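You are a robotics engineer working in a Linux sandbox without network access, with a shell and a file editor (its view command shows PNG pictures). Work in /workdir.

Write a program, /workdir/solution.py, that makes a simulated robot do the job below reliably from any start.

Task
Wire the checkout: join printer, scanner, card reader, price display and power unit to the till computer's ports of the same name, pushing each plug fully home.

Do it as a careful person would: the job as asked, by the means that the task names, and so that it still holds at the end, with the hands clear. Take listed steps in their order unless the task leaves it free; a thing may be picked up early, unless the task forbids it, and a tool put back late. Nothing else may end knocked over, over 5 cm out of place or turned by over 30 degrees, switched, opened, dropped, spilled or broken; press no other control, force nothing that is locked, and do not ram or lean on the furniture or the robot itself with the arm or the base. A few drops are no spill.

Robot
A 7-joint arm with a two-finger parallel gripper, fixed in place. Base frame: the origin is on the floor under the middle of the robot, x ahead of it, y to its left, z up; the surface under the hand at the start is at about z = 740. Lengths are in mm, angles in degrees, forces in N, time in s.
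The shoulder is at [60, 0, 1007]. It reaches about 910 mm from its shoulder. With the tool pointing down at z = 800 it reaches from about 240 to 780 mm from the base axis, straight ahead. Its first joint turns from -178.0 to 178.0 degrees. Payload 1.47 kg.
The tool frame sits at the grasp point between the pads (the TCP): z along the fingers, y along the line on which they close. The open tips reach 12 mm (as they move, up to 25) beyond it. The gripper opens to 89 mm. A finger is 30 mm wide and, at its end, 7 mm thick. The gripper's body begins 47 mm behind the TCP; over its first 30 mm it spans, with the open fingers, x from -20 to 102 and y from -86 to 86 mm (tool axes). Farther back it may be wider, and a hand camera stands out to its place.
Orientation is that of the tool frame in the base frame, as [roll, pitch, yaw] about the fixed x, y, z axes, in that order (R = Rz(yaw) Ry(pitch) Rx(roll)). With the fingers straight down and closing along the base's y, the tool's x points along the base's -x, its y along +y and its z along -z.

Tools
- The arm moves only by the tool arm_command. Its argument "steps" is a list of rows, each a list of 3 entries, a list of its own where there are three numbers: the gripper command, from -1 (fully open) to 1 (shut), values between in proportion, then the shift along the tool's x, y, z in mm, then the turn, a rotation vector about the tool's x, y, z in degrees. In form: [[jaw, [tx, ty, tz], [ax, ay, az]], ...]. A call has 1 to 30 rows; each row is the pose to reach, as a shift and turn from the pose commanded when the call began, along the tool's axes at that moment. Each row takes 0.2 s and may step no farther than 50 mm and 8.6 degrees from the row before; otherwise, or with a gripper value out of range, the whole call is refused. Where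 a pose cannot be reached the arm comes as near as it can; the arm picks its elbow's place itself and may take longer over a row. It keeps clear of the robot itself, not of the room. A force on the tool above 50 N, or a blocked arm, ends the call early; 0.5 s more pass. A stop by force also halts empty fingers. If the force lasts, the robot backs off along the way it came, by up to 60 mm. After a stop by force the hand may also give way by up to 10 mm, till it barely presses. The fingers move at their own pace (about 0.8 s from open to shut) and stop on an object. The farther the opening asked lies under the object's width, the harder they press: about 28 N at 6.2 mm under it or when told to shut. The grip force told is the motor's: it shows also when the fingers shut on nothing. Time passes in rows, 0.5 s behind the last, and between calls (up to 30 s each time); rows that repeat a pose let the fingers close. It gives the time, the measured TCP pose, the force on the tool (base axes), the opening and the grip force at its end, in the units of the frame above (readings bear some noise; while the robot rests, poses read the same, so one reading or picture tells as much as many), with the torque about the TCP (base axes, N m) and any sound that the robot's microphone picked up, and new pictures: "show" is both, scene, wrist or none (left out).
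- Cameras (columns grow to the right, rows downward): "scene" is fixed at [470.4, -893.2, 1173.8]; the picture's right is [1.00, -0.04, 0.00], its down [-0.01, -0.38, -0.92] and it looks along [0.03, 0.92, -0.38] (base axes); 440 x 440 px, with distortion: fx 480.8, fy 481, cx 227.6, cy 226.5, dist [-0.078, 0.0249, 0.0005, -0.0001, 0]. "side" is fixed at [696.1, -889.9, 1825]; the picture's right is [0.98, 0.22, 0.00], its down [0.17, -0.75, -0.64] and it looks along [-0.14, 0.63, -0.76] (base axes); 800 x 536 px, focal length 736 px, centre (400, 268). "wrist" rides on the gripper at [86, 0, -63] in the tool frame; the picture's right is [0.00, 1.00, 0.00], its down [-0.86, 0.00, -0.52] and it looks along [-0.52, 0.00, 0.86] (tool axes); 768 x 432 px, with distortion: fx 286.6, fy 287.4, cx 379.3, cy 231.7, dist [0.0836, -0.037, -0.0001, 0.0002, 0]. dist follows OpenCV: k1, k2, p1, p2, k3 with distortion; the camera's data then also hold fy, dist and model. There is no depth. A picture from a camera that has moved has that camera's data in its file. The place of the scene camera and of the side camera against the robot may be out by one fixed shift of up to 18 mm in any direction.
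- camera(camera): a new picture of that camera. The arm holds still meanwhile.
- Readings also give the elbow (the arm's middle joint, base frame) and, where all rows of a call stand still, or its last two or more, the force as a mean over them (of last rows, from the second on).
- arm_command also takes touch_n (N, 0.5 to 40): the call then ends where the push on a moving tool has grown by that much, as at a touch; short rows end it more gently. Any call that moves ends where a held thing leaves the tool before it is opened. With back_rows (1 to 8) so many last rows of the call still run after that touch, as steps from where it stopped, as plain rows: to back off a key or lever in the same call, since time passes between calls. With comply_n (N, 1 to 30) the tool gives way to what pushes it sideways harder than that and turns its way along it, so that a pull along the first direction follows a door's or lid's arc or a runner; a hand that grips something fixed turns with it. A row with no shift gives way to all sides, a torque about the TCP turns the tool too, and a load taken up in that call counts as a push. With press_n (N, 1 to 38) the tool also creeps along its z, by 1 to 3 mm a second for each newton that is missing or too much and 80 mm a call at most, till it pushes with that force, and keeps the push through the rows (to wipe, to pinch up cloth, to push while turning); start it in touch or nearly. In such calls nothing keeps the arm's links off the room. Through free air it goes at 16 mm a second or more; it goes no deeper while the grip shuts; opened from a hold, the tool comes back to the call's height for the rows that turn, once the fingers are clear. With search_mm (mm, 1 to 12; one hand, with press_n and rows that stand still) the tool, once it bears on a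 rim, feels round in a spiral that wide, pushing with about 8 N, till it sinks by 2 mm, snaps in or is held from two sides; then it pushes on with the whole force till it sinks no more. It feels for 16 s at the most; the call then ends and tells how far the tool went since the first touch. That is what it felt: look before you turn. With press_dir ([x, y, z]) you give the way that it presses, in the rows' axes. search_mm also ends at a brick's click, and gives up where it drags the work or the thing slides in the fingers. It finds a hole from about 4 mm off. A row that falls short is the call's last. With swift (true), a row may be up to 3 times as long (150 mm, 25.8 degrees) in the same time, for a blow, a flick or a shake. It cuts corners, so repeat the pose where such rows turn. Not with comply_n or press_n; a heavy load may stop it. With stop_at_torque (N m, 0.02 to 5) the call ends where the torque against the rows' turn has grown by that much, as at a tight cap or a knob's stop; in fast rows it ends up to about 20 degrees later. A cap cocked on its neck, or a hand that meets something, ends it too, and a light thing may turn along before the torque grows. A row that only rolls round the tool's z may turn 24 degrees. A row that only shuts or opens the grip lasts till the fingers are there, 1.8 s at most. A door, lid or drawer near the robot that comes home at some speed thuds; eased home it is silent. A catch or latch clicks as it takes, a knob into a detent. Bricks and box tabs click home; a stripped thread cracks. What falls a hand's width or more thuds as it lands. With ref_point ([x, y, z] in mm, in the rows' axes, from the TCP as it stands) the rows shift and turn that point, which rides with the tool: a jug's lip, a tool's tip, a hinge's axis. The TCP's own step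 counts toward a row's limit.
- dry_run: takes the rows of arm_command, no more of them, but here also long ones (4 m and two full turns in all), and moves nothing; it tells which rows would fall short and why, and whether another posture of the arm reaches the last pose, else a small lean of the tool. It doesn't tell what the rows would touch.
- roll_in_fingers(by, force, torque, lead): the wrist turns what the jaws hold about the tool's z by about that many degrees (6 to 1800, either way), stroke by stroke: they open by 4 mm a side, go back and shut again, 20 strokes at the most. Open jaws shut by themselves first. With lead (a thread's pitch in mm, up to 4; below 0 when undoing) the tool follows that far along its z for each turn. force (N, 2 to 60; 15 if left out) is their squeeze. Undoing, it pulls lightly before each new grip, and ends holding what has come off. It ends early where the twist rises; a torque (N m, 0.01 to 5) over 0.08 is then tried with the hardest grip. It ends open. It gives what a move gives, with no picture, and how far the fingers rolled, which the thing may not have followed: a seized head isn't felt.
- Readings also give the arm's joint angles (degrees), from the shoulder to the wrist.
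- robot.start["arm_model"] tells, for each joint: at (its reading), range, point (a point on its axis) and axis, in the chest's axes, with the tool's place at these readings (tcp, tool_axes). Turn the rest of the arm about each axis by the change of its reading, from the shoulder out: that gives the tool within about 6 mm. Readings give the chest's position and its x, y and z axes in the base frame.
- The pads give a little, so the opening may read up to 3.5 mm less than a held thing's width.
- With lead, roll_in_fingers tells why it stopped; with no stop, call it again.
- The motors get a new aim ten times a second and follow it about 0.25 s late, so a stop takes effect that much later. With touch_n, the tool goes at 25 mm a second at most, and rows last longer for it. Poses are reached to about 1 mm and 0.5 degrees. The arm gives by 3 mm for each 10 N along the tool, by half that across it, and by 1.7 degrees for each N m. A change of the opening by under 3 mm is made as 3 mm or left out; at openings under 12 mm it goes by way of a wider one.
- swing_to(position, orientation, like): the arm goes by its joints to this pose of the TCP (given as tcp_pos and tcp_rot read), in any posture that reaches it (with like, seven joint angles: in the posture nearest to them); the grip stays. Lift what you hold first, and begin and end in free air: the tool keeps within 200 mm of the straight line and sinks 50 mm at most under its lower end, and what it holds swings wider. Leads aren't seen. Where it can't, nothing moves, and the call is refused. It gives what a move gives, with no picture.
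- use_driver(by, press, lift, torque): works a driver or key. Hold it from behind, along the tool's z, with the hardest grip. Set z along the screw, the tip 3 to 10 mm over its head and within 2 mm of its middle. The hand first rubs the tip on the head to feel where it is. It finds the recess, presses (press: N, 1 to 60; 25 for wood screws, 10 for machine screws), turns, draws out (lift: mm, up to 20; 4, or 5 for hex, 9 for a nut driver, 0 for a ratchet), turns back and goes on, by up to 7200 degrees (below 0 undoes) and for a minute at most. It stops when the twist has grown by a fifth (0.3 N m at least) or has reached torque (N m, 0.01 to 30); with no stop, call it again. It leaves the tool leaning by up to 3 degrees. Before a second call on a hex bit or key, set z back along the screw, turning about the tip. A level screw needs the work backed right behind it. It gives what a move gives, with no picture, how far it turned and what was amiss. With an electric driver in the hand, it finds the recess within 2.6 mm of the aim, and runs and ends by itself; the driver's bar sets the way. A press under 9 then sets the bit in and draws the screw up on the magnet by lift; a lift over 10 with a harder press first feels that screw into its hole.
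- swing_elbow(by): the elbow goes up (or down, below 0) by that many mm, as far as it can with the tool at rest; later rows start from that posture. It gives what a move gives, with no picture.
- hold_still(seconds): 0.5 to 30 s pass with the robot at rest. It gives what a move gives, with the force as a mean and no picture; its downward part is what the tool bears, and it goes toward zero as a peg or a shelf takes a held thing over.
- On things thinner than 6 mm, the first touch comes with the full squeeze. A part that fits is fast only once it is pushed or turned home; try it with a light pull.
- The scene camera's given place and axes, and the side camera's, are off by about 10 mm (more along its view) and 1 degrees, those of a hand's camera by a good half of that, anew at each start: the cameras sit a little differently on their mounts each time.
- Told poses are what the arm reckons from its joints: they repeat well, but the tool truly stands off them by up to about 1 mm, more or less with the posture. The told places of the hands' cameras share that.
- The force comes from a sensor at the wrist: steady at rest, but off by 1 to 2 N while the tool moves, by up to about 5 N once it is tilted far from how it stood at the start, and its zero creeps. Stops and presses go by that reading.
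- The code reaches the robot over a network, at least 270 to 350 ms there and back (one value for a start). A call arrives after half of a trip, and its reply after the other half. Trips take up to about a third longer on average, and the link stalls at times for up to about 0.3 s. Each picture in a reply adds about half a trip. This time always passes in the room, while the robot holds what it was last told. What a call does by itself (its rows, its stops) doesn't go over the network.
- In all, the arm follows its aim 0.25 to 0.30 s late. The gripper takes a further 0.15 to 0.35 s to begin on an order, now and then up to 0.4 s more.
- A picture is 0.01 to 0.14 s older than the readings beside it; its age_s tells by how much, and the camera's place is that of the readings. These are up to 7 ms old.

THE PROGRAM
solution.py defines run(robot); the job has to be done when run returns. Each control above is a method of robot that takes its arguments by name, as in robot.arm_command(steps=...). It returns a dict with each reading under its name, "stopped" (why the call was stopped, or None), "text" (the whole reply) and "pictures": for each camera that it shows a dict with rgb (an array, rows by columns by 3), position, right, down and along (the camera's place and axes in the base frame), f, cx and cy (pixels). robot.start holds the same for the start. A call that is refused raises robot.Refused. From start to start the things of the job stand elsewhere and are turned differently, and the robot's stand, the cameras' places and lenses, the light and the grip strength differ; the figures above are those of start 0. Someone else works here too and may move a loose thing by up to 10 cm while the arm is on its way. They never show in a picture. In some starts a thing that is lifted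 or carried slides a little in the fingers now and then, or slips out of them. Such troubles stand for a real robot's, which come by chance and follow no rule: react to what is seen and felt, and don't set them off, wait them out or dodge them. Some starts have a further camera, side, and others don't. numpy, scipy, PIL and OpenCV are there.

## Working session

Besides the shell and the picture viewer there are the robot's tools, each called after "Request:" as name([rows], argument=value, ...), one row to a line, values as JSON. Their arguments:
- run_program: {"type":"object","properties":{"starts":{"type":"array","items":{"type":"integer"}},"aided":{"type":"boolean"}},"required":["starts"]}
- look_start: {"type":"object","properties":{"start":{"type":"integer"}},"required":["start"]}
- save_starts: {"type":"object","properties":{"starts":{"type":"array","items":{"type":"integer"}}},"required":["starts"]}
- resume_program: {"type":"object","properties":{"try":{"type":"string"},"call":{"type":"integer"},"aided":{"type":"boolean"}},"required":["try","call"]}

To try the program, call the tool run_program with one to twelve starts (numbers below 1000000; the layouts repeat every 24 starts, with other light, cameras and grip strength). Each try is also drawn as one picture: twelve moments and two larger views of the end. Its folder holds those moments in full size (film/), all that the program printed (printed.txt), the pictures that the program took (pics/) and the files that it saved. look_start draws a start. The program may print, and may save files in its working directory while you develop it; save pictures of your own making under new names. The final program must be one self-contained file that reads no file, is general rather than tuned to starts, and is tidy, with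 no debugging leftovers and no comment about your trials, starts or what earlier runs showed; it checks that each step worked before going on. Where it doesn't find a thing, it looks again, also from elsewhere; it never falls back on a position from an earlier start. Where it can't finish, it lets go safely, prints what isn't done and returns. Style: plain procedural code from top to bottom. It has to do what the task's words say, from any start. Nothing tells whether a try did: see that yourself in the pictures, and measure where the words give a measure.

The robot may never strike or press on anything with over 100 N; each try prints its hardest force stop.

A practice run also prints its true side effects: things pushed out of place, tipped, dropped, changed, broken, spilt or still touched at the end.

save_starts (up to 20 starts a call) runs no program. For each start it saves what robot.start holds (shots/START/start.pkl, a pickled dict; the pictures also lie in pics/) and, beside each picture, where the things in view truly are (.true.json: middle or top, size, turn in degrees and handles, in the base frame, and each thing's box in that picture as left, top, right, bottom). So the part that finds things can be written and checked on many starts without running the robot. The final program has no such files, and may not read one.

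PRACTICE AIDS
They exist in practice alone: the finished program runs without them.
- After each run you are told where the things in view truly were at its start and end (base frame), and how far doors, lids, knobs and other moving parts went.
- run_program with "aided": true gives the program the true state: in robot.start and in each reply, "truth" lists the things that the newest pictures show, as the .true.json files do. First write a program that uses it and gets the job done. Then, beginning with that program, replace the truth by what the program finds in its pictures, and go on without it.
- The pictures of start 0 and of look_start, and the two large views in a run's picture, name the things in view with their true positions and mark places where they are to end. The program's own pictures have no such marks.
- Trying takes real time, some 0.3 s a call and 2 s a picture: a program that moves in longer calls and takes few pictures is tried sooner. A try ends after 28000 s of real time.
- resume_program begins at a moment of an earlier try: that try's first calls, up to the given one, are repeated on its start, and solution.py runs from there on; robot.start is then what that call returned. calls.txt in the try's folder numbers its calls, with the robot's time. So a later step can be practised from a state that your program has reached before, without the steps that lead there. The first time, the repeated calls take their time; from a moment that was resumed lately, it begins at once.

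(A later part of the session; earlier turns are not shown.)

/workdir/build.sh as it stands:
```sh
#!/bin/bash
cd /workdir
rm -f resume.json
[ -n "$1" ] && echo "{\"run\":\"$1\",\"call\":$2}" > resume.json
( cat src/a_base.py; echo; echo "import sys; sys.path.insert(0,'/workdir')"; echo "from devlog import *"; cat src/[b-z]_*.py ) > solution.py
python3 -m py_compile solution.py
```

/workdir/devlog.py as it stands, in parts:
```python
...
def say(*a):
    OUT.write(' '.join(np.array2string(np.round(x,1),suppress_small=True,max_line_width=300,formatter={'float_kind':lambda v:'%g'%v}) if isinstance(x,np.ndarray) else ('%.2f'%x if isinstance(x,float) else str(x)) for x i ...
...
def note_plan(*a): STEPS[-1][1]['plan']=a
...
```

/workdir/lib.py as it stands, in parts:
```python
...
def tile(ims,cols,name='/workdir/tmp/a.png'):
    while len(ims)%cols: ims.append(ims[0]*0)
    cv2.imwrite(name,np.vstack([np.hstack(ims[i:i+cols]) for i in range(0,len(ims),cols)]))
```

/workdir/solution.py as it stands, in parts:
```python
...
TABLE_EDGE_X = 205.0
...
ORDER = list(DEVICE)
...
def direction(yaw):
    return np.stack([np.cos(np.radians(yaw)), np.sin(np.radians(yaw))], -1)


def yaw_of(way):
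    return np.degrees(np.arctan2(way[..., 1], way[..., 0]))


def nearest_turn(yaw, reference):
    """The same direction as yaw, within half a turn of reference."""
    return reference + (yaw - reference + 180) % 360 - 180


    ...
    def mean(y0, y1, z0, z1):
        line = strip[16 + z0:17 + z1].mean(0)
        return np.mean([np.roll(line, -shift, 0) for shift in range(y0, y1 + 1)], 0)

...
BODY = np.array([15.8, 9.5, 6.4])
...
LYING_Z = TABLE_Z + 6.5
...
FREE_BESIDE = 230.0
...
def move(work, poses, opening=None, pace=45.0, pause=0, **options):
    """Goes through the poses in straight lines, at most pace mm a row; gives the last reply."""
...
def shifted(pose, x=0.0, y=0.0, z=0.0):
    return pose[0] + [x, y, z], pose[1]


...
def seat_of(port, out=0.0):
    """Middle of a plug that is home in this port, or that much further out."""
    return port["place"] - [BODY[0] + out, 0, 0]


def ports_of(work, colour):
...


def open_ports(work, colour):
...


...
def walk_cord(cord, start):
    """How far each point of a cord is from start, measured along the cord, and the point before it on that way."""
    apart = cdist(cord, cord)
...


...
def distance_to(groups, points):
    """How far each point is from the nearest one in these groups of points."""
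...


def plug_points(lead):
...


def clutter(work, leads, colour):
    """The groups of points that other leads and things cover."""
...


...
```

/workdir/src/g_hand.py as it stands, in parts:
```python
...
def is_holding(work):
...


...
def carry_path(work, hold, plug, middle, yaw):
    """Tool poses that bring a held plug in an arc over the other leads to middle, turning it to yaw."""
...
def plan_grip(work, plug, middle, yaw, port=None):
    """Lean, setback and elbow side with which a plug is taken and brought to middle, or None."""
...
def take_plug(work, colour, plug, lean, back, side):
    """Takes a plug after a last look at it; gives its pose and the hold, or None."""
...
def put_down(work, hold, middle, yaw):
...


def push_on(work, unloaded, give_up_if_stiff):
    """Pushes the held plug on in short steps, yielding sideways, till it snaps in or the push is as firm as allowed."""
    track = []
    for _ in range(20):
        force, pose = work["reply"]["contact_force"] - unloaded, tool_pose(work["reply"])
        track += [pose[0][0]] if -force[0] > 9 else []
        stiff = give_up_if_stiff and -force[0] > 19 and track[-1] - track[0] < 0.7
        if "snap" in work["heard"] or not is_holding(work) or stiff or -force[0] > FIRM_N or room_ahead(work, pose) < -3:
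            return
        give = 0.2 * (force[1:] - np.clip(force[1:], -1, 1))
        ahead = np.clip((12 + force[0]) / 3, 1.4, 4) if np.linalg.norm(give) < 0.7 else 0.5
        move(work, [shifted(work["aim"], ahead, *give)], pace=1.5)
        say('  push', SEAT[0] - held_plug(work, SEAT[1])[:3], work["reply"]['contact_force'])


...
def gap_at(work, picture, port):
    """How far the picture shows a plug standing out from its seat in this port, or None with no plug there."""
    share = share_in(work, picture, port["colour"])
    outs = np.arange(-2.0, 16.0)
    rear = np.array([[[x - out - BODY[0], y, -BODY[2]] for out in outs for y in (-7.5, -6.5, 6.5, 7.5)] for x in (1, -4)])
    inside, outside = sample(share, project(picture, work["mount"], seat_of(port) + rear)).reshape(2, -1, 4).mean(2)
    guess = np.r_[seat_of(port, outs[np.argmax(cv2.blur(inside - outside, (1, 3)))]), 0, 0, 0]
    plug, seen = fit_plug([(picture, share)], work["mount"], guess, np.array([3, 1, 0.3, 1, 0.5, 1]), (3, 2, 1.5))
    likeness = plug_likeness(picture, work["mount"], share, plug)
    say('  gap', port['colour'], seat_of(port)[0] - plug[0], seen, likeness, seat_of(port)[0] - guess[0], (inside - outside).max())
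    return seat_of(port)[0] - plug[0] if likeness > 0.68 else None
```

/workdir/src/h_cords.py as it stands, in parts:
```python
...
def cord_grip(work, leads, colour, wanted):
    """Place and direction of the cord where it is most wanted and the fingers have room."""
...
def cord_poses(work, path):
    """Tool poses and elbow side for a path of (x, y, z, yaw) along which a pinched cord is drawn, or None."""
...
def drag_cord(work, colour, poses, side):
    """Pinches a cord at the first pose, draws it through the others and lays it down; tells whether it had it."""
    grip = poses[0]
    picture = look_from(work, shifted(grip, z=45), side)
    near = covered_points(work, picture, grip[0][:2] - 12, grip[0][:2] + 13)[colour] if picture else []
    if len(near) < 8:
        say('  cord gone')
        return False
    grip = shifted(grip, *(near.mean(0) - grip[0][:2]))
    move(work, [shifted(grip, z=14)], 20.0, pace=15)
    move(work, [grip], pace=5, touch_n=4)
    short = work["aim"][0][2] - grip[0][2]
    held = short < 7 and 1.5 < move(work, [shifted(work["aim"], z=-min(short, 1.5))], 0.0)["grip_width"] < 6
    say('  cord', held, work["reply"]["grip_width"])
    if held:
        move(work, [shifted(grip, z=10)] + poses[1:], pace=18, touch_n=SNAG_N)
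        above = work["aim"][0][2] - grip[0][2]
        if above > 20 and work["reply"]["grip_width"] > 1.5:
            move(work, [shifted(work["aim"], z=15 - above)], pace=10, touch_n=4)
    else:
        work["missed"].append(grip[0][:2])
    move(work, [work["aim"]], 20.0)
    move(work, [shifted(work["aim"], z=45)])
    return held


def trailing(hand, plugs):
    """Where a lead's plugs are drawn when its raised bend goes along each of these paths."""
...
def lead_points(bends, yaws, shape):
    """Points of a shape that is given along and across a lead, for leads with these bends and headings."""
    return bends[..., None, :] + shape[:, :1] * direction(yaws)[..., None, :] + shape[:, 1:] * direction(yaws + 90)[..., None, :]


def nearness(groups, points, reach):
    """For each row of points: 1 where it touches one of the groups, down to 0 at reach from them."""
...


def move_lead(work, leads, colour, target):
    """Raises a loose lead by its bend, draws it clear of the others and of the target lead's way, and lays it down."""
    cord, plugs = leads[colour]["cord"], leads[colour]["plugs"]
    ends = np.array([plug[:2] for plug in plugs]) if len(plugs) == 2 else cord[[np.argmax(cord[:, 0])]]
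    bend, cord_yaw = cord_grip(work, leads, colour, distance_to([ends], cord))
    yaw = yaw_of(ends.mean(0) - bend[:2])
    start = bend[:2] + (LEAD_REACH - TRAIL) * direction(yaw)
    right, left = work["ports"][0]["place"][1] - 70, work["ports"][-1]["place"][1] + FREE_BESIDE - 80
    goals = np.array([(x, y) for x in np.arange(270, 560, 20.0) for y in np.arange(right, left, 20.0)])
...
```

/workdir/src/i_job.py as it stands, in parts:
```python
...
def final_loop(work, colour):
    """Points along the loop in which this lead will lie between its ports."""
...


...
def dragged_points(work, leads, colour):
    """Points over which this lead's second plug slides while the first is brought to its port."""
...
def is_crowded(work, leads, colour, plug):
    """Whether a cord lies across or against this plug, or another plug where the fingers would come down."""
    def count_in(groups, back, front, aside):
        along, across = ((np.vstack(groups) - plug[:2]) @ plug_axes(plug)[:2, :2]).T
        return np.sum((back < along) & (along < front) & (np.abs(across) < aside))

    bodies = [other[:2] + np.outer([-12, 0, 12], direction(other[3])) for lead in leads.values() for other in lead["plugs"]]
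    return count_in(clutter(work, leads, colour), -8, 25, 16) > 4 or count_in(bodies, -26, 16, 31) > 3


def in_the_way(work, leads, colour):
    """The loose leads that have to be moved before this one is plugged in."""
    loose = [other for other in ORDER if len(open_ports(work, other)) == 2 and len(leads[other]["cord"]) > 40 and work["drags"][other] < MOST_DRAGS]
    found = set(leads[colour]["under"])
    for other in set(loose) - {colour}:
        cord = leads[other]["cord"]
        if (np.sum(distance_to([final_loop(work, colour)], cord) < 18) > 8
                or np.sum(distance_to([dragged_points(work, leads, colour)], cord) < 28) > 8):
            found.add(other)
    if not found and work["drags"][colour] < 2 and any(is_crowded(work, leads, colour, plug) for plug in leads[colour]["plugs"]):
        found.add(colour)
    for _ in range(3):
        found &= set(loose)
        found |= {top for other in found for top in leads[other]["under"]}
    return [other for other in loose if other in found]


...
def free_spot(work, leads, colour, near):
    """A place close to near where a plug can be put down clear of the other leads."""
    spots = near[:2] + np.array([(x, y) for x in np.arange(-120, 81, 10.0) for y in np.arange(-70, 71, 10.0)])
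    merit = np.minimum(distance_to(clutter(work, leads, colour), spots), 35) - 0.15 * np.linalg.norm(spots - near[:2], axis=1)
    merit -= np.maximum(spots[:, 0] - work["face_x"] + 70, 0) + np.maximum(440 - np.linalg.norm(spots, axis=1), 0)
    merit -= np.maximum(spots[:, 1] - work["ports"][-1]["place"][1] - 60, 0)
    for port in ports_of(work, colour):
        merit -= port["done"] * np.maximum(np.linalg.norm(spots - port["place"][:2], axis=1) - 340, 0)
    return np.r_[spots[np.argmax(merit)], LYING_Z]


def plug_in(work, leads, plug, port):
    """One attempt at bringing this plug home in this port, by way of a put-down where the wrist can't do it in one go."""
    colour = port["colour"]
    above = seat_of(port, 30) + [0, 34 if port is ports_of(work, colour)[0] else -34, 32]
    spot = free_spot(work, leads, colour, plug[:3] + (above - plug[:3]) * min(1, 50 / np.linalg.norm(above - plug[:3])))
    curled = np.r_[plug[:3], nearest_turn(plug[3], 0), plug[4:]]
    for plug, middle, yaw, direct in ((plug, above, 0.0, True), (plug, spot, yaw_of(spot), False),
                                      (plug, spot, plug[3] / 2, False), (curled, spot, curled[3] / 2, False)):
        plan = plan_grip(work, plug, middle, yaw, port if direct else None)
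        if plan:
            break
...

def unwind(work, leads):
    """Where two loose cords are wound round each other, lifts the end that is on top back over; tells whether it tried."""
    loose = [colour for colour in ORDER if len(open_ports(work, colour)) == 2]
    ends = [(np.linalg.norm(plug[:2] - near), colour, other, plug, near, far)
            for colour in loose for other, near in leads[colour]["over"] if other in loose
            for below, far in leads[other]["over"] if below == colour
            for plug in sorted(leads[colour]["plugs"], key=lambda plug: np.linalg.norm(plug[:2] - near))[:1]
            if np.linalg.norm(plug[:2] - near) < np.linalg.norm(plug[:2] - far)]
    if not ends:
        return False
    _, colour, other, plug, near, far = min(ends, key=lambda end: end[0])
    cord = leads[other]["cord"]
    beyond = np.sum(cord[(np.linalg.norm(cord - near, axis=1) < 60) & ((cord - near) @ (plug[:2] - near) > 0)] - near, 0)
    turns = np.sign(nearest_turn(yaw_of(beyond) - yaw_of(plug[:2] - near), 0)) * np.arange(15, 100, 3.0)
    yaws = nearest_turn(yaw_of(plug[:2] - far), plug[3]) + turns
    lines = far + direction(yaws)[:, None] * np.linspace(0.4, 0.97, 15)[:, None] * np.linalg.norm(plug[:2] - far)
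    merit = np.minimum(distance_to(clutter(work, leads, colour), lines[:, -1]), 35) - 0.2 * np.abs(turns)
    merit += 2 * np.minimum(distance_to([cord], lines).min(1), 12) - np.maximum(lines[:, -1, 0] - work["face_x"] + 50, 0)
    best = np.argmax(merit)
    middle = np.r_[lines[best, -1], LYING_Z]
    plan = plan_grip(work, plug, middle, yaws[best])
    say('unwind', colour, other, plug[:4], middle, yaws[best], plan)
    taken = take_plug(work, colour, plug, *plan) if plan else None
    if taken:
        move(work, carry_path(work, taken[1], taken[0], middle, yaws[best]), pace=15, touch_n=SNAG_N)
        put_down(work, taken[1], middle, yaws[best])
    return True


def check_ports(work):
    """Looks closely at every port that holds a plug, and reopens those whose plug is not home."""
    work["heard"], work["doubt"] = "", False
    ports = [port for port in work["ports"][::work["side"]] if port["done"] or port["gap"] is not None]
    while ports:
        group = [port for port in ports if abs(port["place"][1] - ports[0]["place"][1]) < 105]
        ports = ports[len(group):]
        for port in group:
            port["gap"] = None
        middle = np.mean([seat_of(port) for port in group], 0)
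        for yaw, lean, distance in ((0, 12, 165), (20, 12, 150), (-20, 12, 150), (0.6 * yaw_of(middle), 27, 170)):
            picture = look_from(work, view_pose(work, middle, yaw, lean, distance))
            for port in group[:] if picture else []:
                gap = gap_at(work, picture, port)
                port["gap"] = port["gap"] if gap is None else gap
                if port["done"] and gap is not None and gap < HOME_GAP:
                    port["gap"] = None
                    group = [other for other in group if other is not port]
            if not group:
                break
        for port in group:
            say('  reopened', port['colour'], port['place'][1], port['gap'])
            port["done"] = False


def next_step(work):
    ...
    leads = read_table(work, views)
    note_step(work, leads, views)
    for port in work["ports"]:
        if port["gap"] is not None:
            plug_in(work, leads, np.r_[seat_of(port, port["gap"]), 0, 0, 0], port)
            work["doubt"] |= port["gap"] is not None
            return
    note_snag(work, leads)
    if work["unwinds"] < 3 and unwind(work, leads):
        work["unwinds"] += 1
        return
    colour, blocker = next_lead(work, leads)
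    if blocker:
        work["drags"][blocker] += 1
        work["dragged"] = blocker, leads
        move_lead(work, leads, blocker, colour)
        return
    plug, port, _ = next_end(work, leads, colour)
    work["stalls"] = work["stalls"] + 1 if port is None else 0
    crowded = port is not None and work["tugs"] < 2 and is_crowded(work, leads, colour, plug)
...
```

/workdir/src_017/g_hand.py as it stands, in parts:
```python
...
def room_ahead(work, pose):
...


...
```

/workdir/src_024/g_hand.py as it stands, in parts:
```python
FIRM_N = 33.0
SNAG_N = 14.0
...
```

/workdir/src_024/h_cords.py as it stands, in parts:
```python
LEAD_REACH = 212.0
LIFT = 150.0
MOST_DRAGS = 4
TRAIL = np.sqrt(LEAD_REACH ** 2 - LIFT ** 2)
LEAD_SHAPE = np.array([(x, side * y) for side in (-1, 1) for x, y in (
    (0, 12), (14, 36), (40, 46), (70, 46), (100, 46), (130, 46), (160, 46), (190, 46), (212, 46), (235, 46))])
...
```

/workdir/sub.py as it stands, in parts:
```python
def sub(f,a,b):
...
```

```bash
cd /workdir && python3 - <<'E'
from sub import sub
sub('g_hand.py','''        if "snap" in work["heard"] or not is_holding(work) or stiff or -force[0] > FIRM_N or room_ahead(work, pose) < -3:
            return
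''','''        at_limit = stiff or -force[0] > FIRM_N or room_ahead(work, pose) < -3
        if "snap" in work["heard"] or not is_holding(work) or at_limit:
            return
''')
sub('g_hand.py','''    rear = np.array([[[x - out - BODY[0], y, -BODY[2]] for out in outs for y in (-7.5, -6.5, 6.5, 7.5)] for x in (1, -4)])
''','''    rear = np.array([[[x - out - BODY[0], y, -BODY[2]] for out in outs for y in (-7.5, -6.5, 6.5, 7.5)]
                     for x in (1, -4)])
''')
s=open('src/h_cords.py').read()
i=s.index('def move_lead(')
s=s[:i]+'''def parking_bounds(work):
    """The stretch of the table, from right to left, in which a lead may be laid down."""
    return work["ports"][0]["place"][1] - 70, work["ports"][-1]["place"][1] + FREE_BESIDE - 80


def possible_drags(work, bend, yaw):
    """Ways to draw a lead off: paths of the hand and of the plugs, the lead's headings, and where its bend ends."""
    start = bend[:2] + (LEAD_REACH - TRAIL) * direction(yaw)
    goals = np.array([(x, y) for x in np.arange(270, 560, 20.0) for y in np.arange(*parking_bounds(work), 20.0)])
    vias = np.vstack([(start + goals) / 2, goals + [70, 0], goals + [140, 0]])
    legs = np.linspace(start, vias, 13), np.linspace(vias, np.tile(goals, (3, 1)), 7)[1:]
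    hand = np.concatenate(legs).transpose(1, 0, 2)
    tracks = trailing(hand, start + TRAIL * direction(yaw))
    yaws = np.unwrap(yaw_of(tracks - hand), period=360)
    return hand, tracks, yaws, tracks[:, -1] - LEAD_REACH * direction(yaws[:, -1])


def drag_costs(work, leads, colour, target, hand, tracks, yaws, bends):
    """How bad each way to draw a lead off is, by what it brushes, what it then blocks and how hard it is to reach."""
    lying = lead_points(bends, yaws[:, -1], LEAD_SHAPE)
    noses = lead_points(tracks, yaws, np.array([(0, -46), (0, 46), (22, -46), (22, 46)]))
    others = clutter(work, leads, colour)
    loose = [leads[other]["cord"] for other in ORDER if other != colour and open_ports(work, other)]
    bulky = [work["things"]] + [points for other in ORDER if other != colour for points in plug_points(leads[other])]
    cost = 8 * nearness(loose + bulky, lying, 50) + 3 * nearness(others, noses[:, -1], 45)
    brushed = 0.02 * (distance_to(bulky, noses[:, 1:]) < 24) + 0.004 * (distance_to(others, noses[:, 1:]) < 14)
    cost += (brushed * np.linalg.norm(np.diff(tracks, axis=1), axis=2)[..., None]).sum((1, 2))
    for other in ORDER[:ORDER.index(colour)]:
        if open_ports(work, other):
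            cost += (8 if other == target else 4) * nearness([final_loop(work, other)], lying, 42)
            cost += (4 if other == target else 1) * nearness([dragged_points(work, leads, other)], lying, 70)
    home = np.mean([seat_of(port, 100)[:2] for port in ports_of(work, colour)], 0)
    cost += 0.002 * np.linalg.norm(np.diff(hand, axis=1), axis=2).sum(1)
    cost += 0.001 * np.linalg.norm(tracks[:, -1] - home, axis=1)
    cost += 0.005 * np.abs(yaws[:, -1]) + 0.01 * np.maximum(np.abs(np.diff(yaws)).max(1) - 10, 0)
    right, left = parking_bounds(work)
    radii = np.linalg.norm(noses[:, -1, :2], axis=2)
    for excess in (400 - radii.min(1), radii.max(1) - 740, TABLE_EDGE_X + 20 - lying[..., 0].min(1),
                   right - lying[..., 1].min(1), lying[..., 1].max(1) - left,
                   TRAIL - 20 - np.linalg.norm(tracks - hand, axis=2).min(1),
                   noses[:, 5:, :, 0].max((1, 2)) - max(work["face_x"] - 60, noses[0, 0, :, 0].max())):
        cost += 0.05 * np.maximum(excess, 0)
    return cost + 100 * ((np.linalg.norm(bends, axis=1) < 290) | (bends[:, 1] > left - 5))


def move_lead(work, leads, colour, target):
    """Raises a loose lead by its bend, draws it clear of the others and of the target lead's way, and lays it down."""
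    cord, plugs = leads[colour]["cord"], leads[colour]["plugs"]
    ends = np.array([plug[:2] for plug in plugs]) if len(plugs) == 2 else cord[[np.argmax(cord[:, 0])]]
    bend, cord_yaw = cord_grip(work, leads, colour, distance_to([ends], cord))
    yaw = yaw_of(ends.mean(0) - bend[:2])
    hand, tracks, yaws, bends = possible_drags(work, bend, yaw)
    cost = drag_costs(work, leads, colour, target, hand, tracks, yaws, bends)
    angles = np.array([0, 0.18, 0.44, 0.71]) * np.arcsin(LIFT / LEAD_REACH)
    arc = LEAD_REACH * np.c_[1 - np.cos(angles), np.sin(angles)]
    for best in np.argsort(cost)[:40]:
        turned, laid = cord_yaw + yaws[best] - yaws[best, 0], direction(yaws[best, -1])
        path = [(*bend[:2] + ahead * direction(yaw), bend[2] + up, cord_yaw) for ahead, up in arc]
        path += [(*place, bend[2] + LIFT, angle) for place, angle in zip(hand[best, ::2], turned[::2])]
        path += [(*bends[best] + ahead * laid, bend[2] + up + 3, turned[-1]) for ahead, up in arc[::-1]]
        plan = cord_poses(work, np.array(path))
        if plan:
            say('park', colour, target, bend[:2], bends[best], yaws[best, -1], plan[1], cost[best], cost.min())
            note_plan(lead_points(bends, yaws[:, -1], LEAD_SHAPE)[best], lead_points(tracks, yaws, np.array([(0, -46), (0, 46), (22, -46), (22, 46)]))[best])
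            drag_cord(work, colour, *plan)
            return
    say('park', colour, 'no way')
    work["drags"][colour] = MOST_DRAGS


def tug_end(work, leads, colour, plug):
    """Draws a plug that can't be taken where it lies to a clearer place, by the cord behind it."""
    cord, seen = leads[colour]["cord"], [other[:2] for other in leads[colour]["plugs"]]
    if len(cord) < 20:
        return
    plugged = [port["place"][:2] for port in ports_of(work, colour) if port["done"]]
    if plug is None:
        bulk = np.array([len(near) for near in cKDTree(cord).query_ball_point(cord, 12)], float)
        plug = cord[np.argmax(bulk * (distance_to(plugged + seen, cord) > 35))]
    behind = np.abs(walk_cord(cord, plug[:2])[0] - 80)
    grip, yaw = cord_grip(work, leads, colour, -behind - 10 * np.maximum(behind - 50, 0))
    shifts = np.vstack([length * direction(np.arange(0, 360, 20)) for length in (55, 85)])
    places, trail = grip[:2] + shifts, direction(yaw_of(grip[:2] - plug[:2]))
    others = clutter(work, leads, colour) + [other for other in seen if np.linalg.norm(other - plug[:2]) > 1]
    cost = 0.2 * shifts[:, 0] - 0.3 * shifts @ trail - np.minimum(distance_to(others, plug[:2] + shifts), 45)
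    cost += 5 * np.maximum(0, 350 - places[:, 0]) + 5 * np.maximum(0, work["ports"][0]["place"][1] - 40 - places[:, 1])
    for port in plugged:
        cost += 5 * np.maximum(0, np.linalg.norm(places - port, axis=1) - 270)
    for shift in shifts[np.argsort(cost)[:12]]:
        path = [(*grip + [*part * shift, up], yaw) for part, up in ((0, 0), (0.2, 60), (0.7, 55), (1, 3))]
        plan = cord_poses(work, np.array(path))
        if plan:
            say('tug', colour, plug[:2], grip, shift)
            drag_cord(work, colour, *plan)
            return


def wound_ends(work, leads):
    """Where two loose cords each lie on the other: (colour, other colour, plug, crossing near it, far crossing)."""
    loose = [colour for colour in ORDER if len(open_ports(work, colour)) == 2]
    ends = []
    for colour in loose:
        for other, near in leads[colour]["over"]:
            plug = min(leads[colour]["plugs"], key=lambda plug: np.linalg.norm(plug[:2] - near), default=None)
            if other in loose and plug is not None:
                ends += [(colour, other, plug, near, far) for below, far in leads[other]["over"]
                         if below == colour and np.linalg.norm(plug[:2] - near) < np.linalg.norm(plug[:2] - far)]
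    return sorted(ends, key=lambda end: np.linalg.norm(end[2][:2] - end[3]))


def unwind(work, leads, colour, other, plug, near, far):
    """Lifts the end of a lead that is wound round another back over that one's cord."""
    cord, reach = leads[other]["cord"], np.linalg.norm(plug[:2] - far)
    offsets, outward = cord - near, plug[:2] - near
    beyond = offsets[(np.linalg.norm(offsets, axis=1) < 60) & (offsets @ outward > 0)].sum(0)
    turns = np.sign(nearest_turn(yaw_of(beyond) - yaw_of(outward), 0)) * np.arange(15, 100, 3.0)
    yaws = nearest_turn(yaw_of(plug[:2] - far), plug[3]) + turns
    lines = far + direction(yaws)[:, None] * np.linspace(0.4, 0.97, 15)[:, None] * reach
    merit = np.minimum(distance_to(clutter(work, leads, colour), lines[:, -1]), 35) - 0.2 * np.abs(turns)
    merit += 2 * np.minimum(distance_to([cord], lines).min(1), 12)
    merit -= np.maximum(lines[:, -1, 0] - work["face_x"] + 50, 0)
    best = np.argmax(merit)
    middle = np.r_[lines[best, -1], LYING_Z]
    plan = plan_grip(work, plug, middle, yaws[best])
    say('unwind', colour, other, plug[:4], middle, yaws[best], plan)
    taken = take_plug(work, colour, plug, *plan) if plan else None
    if taken:
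        plug, hold = taken
        move(work, carry_path(work, hold, plug, middle, yaws[best]), pace=15, touch_n=SNAG_N)
        put_down(work, hold, middle, yaws[best])
'''
open('src/h_cords.py','w').write(s)
sub('h_cords.py','''draws it through the others and lays it down; tells whether it had it."""''','''draws it through the others and lays it down."""''')
sub('h_cords.py','''        say('  cord gone')
        return False
''','''        say('  cord gone')
        return
''')
sub('h_cords.py','''    move(work, [shifted(work["aim"], z=45)])
    return held
''','''    move(work, [shifted(work["aim"], z=45)])
''')
sub('h_cords.py','''    return bends[..., None, :] + shape[:, :1] * direction(yaws)[..., None, :] + shape[:, 1:] * direction(yaws + 90)[..., None, :]
''','''    along, across = direction(yaws)[..., None, :], direction(yaws + 90)[..., None, :]
    return bends[..., None, :] + shape[:, :1] * along + shape[:, 1:] * across
''')
s=open('src/i_job.py').read()
s=s[:s.index('def unwind(')]+s[s.index('def check_ports('):]
open('src/i_job.py','w').write(s)
sub('i_job.py','''    if work["unwinds"] < 3 and unwind(work, leads):
        work["unwinds"] += 1
        return
''','''    wound = wound_ends(work, leads)
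    if wound and work["unwinds"] < 3:
        work["unwinds"] += 1
        unwind(work, leads, *wound[0])
        return
''')
sub('i_job.py','''    bodies = [other[:2] + np.outer([-12, 0, 12], direction(other[3])) for lead in leads.values() for other in lead["plugs"]]
''','''    bodies = [other[:2] + np.outer([-12, 0, 12], direction(other[3]))
              for lead in leads.values() for other in lead["plugs"]]
''')
sub('i_job.py','''    loose = [other for other in ORDER if len(open_ports(work, other)) == 2 and len(leads[other]["cord"]) > 40 and work["drags"][other] < MOST_DRAGS]
''','''    loose = [other for other in ORDER if len(open_ports(work, other)) == 2 and len(leads[other]["cord"]) > 40
             and work["drags"][other] < MOST_DRAGS]
''')
sub('i_job.py','''    if not found and work["drags"][colour] < 2 and any(is_crowded(work, leads, colour, plug) for plug in leads[colour]["plugs"]):
''','''    crowded = any(is_crowded(work, leads, colour, plug) for plug in leads[colour]["plugs"])
    if crowded and not found and work["drags"][colour] < 2:
''')
sub('i_job.py','''    merit = np.minimum(distance_to(clutter(work, leads, colour), spots), 35) - 0.15 * np.linalg.norm(spots - near[:2], axis=1)
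''','''    merit = np.minimum(distance_to(clutter(work, leads, colour), spots), 35)
    merit -= 0.15 * np.linalg.norm(spots - near[:2], axis=1)
''')
sub('i_job.py','''    """One attempt at bringing this plug home in this port, by way of a put-down where the wrist can't do it in one go."""
''','''    """One attempt at bringing this plug home; where the wrist can't do that in one go, it is put down part way."""
''')
E
awk 'length>120 && $0 !~ /^ *(say|note_plan)\(/ {print FILENAME":"FNR": "$0}' src/*.py; ./final.sh; python3 -m pyflakes solution.py 2>&1 | head; wc -l solution.py; sed -n '/^def plug_in/,/^def note_snag/p' src/i_job.py
```

```text
python3.13: No module named pyflakes
1447 solution.py
def plug_in(work, leads, plug, port):
    """One attempt at bringing this plug home; where the wrist can't do that in one go, it is put down part way."""
    colour = port["colour"]
    above = seat_of(port, 30) + [0, 34 if port is ports_of(work, colour)[0] else -34, 32]
    spot = free_spot(work, leads, colour, plug[:3] + (above - plug[:3]) * min(1, 50 / np.linalg.norm(above - plug[:3])))
    curled = np.r_[plug[:3], nearest_turn(plug[3], 0), plug[4:]]
    for plug, middle, yaw, direct in ((plug, above, 0.0, True), (plug, spot, yaw_of(spot), False),
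                                      (plug, spot, plug[3] / 2, False), (curled, spot, curled[3] / 2, False)):
        plan = plan_grip(work, plug, middle, yaw, port if direct else None)
        if plan:
            break
    say('plan', colour, plug[:4], port['place'][1], direct, plan)
    taken = take_plug(work, colour, plug, *plan) if plan else None
    if taken is None:
        return
    plug, hold = taken
    if port["gap"] is not None:
        move(work, [shifted(work["aim"], x=-20)], pace=3)
        plug, port["gap"] = held_plug(work, hold), None
        work["heard"] = work["heard"].replace("pop", "")
    reply = move(work, carry_path(work, hold, plug, middle, yaw), pace=22, touch_n=SNAG_N, show="wrist")
    if not is_holding(work):
        let_go(work)
        return
    if reply["stopped"]:
        plug = held_plug(work, hold)
        middle, yaw = free_spot(work, leads, colour, plug), plug[3]
    elif direct:
        now = measure_hold(work, colour, hold)
        say('  hold', hold[0], hold[1], now[0], now[1], held_plug(work, now)[[0, 1, 2, 4]], truth(work, colour, held_plug(work, now)))
        if 5 < now[1] < 46 and room_ahead(work, tool_for(now, seat_of(port))) > -1:
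            port["done"] = push_home(work, port, now)
            if port["done"] or not is_holding(work):
                let_go(work)
                gap = gap_at(work, hand_picture(work), port)
                work["doubt"] |= gap is None or gap > HOME_GAP or not port["done"]
                port["gap"] = None if port["done"] else gap
                return
            move(work, [shifted(work["aim"], x=-30), shifted(work["aim"], x=-35, z=32)], pace=6)
        middle = free_spot(work, leads, colour, seat_of(port, 60))
    put_down(work, hold, middle, yaw)


def note_snag(work, leads):
```

```bash
cd /workdir && cat > unused.py <<'E'
import ast,collections
t=ast.parse(open('solution.py').read())
used=collections.Counter(n.id for n in ast.walk(t) if isinstance(n,ast.Name) and isinstance(n.ctx,ast.Load))
top=[]
for n in t.body:
    if isinstance(n,ast.FunctionDef): top.append(n.name)
    elif isinstance(n,ast.Assign): top+=[x.id for x in n.targets]
    elif isinstance(n,(ast.Import,ast.ImportFrom)): top+=[a.asname or a.name for a in n.names]
print('unused',[x for x in top if not used[x]])
import builtins
for f in t.body:
    if isinstance(f,ast.FunctionDef):
        st={n.id for n in ast.walk(f) if isinstance(n,ast.Name) and isinstance(n.ctx,ast.Store)}|{a.arg for n in ast.walk(f) if isinstance(n,ast.arguments) for a in n.args+([n.kwarg] if n.kwarg else [])}|{n.name for n in ast.walk(f) if isinstance(n,(ast.FunctionDef,ast.ExceptHandler))}
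        ld={n.id for n in ast.walk(f) if isinstance(n,ast.Name) and isinstance(n.ctx,ast.Load)}
        u=st-ld-{'_',f.name,None}; m=ld-st-set(top)-set(dir(builtins)); sh=(st-{f.name})&set(top)
        if u or m or sh: print(f.name,'unused',u,'undefined',m,'shadows',sh)
E
python3 unused.py; ./build.sh && echo ok
```

```text
unused []
plug_outline unused set() undefined set() shadows {'run'}
change_side unused set() undefined set() shadows {'toward'}
gap_at unused {'seen'} undefined set() shadows set()
ok
```

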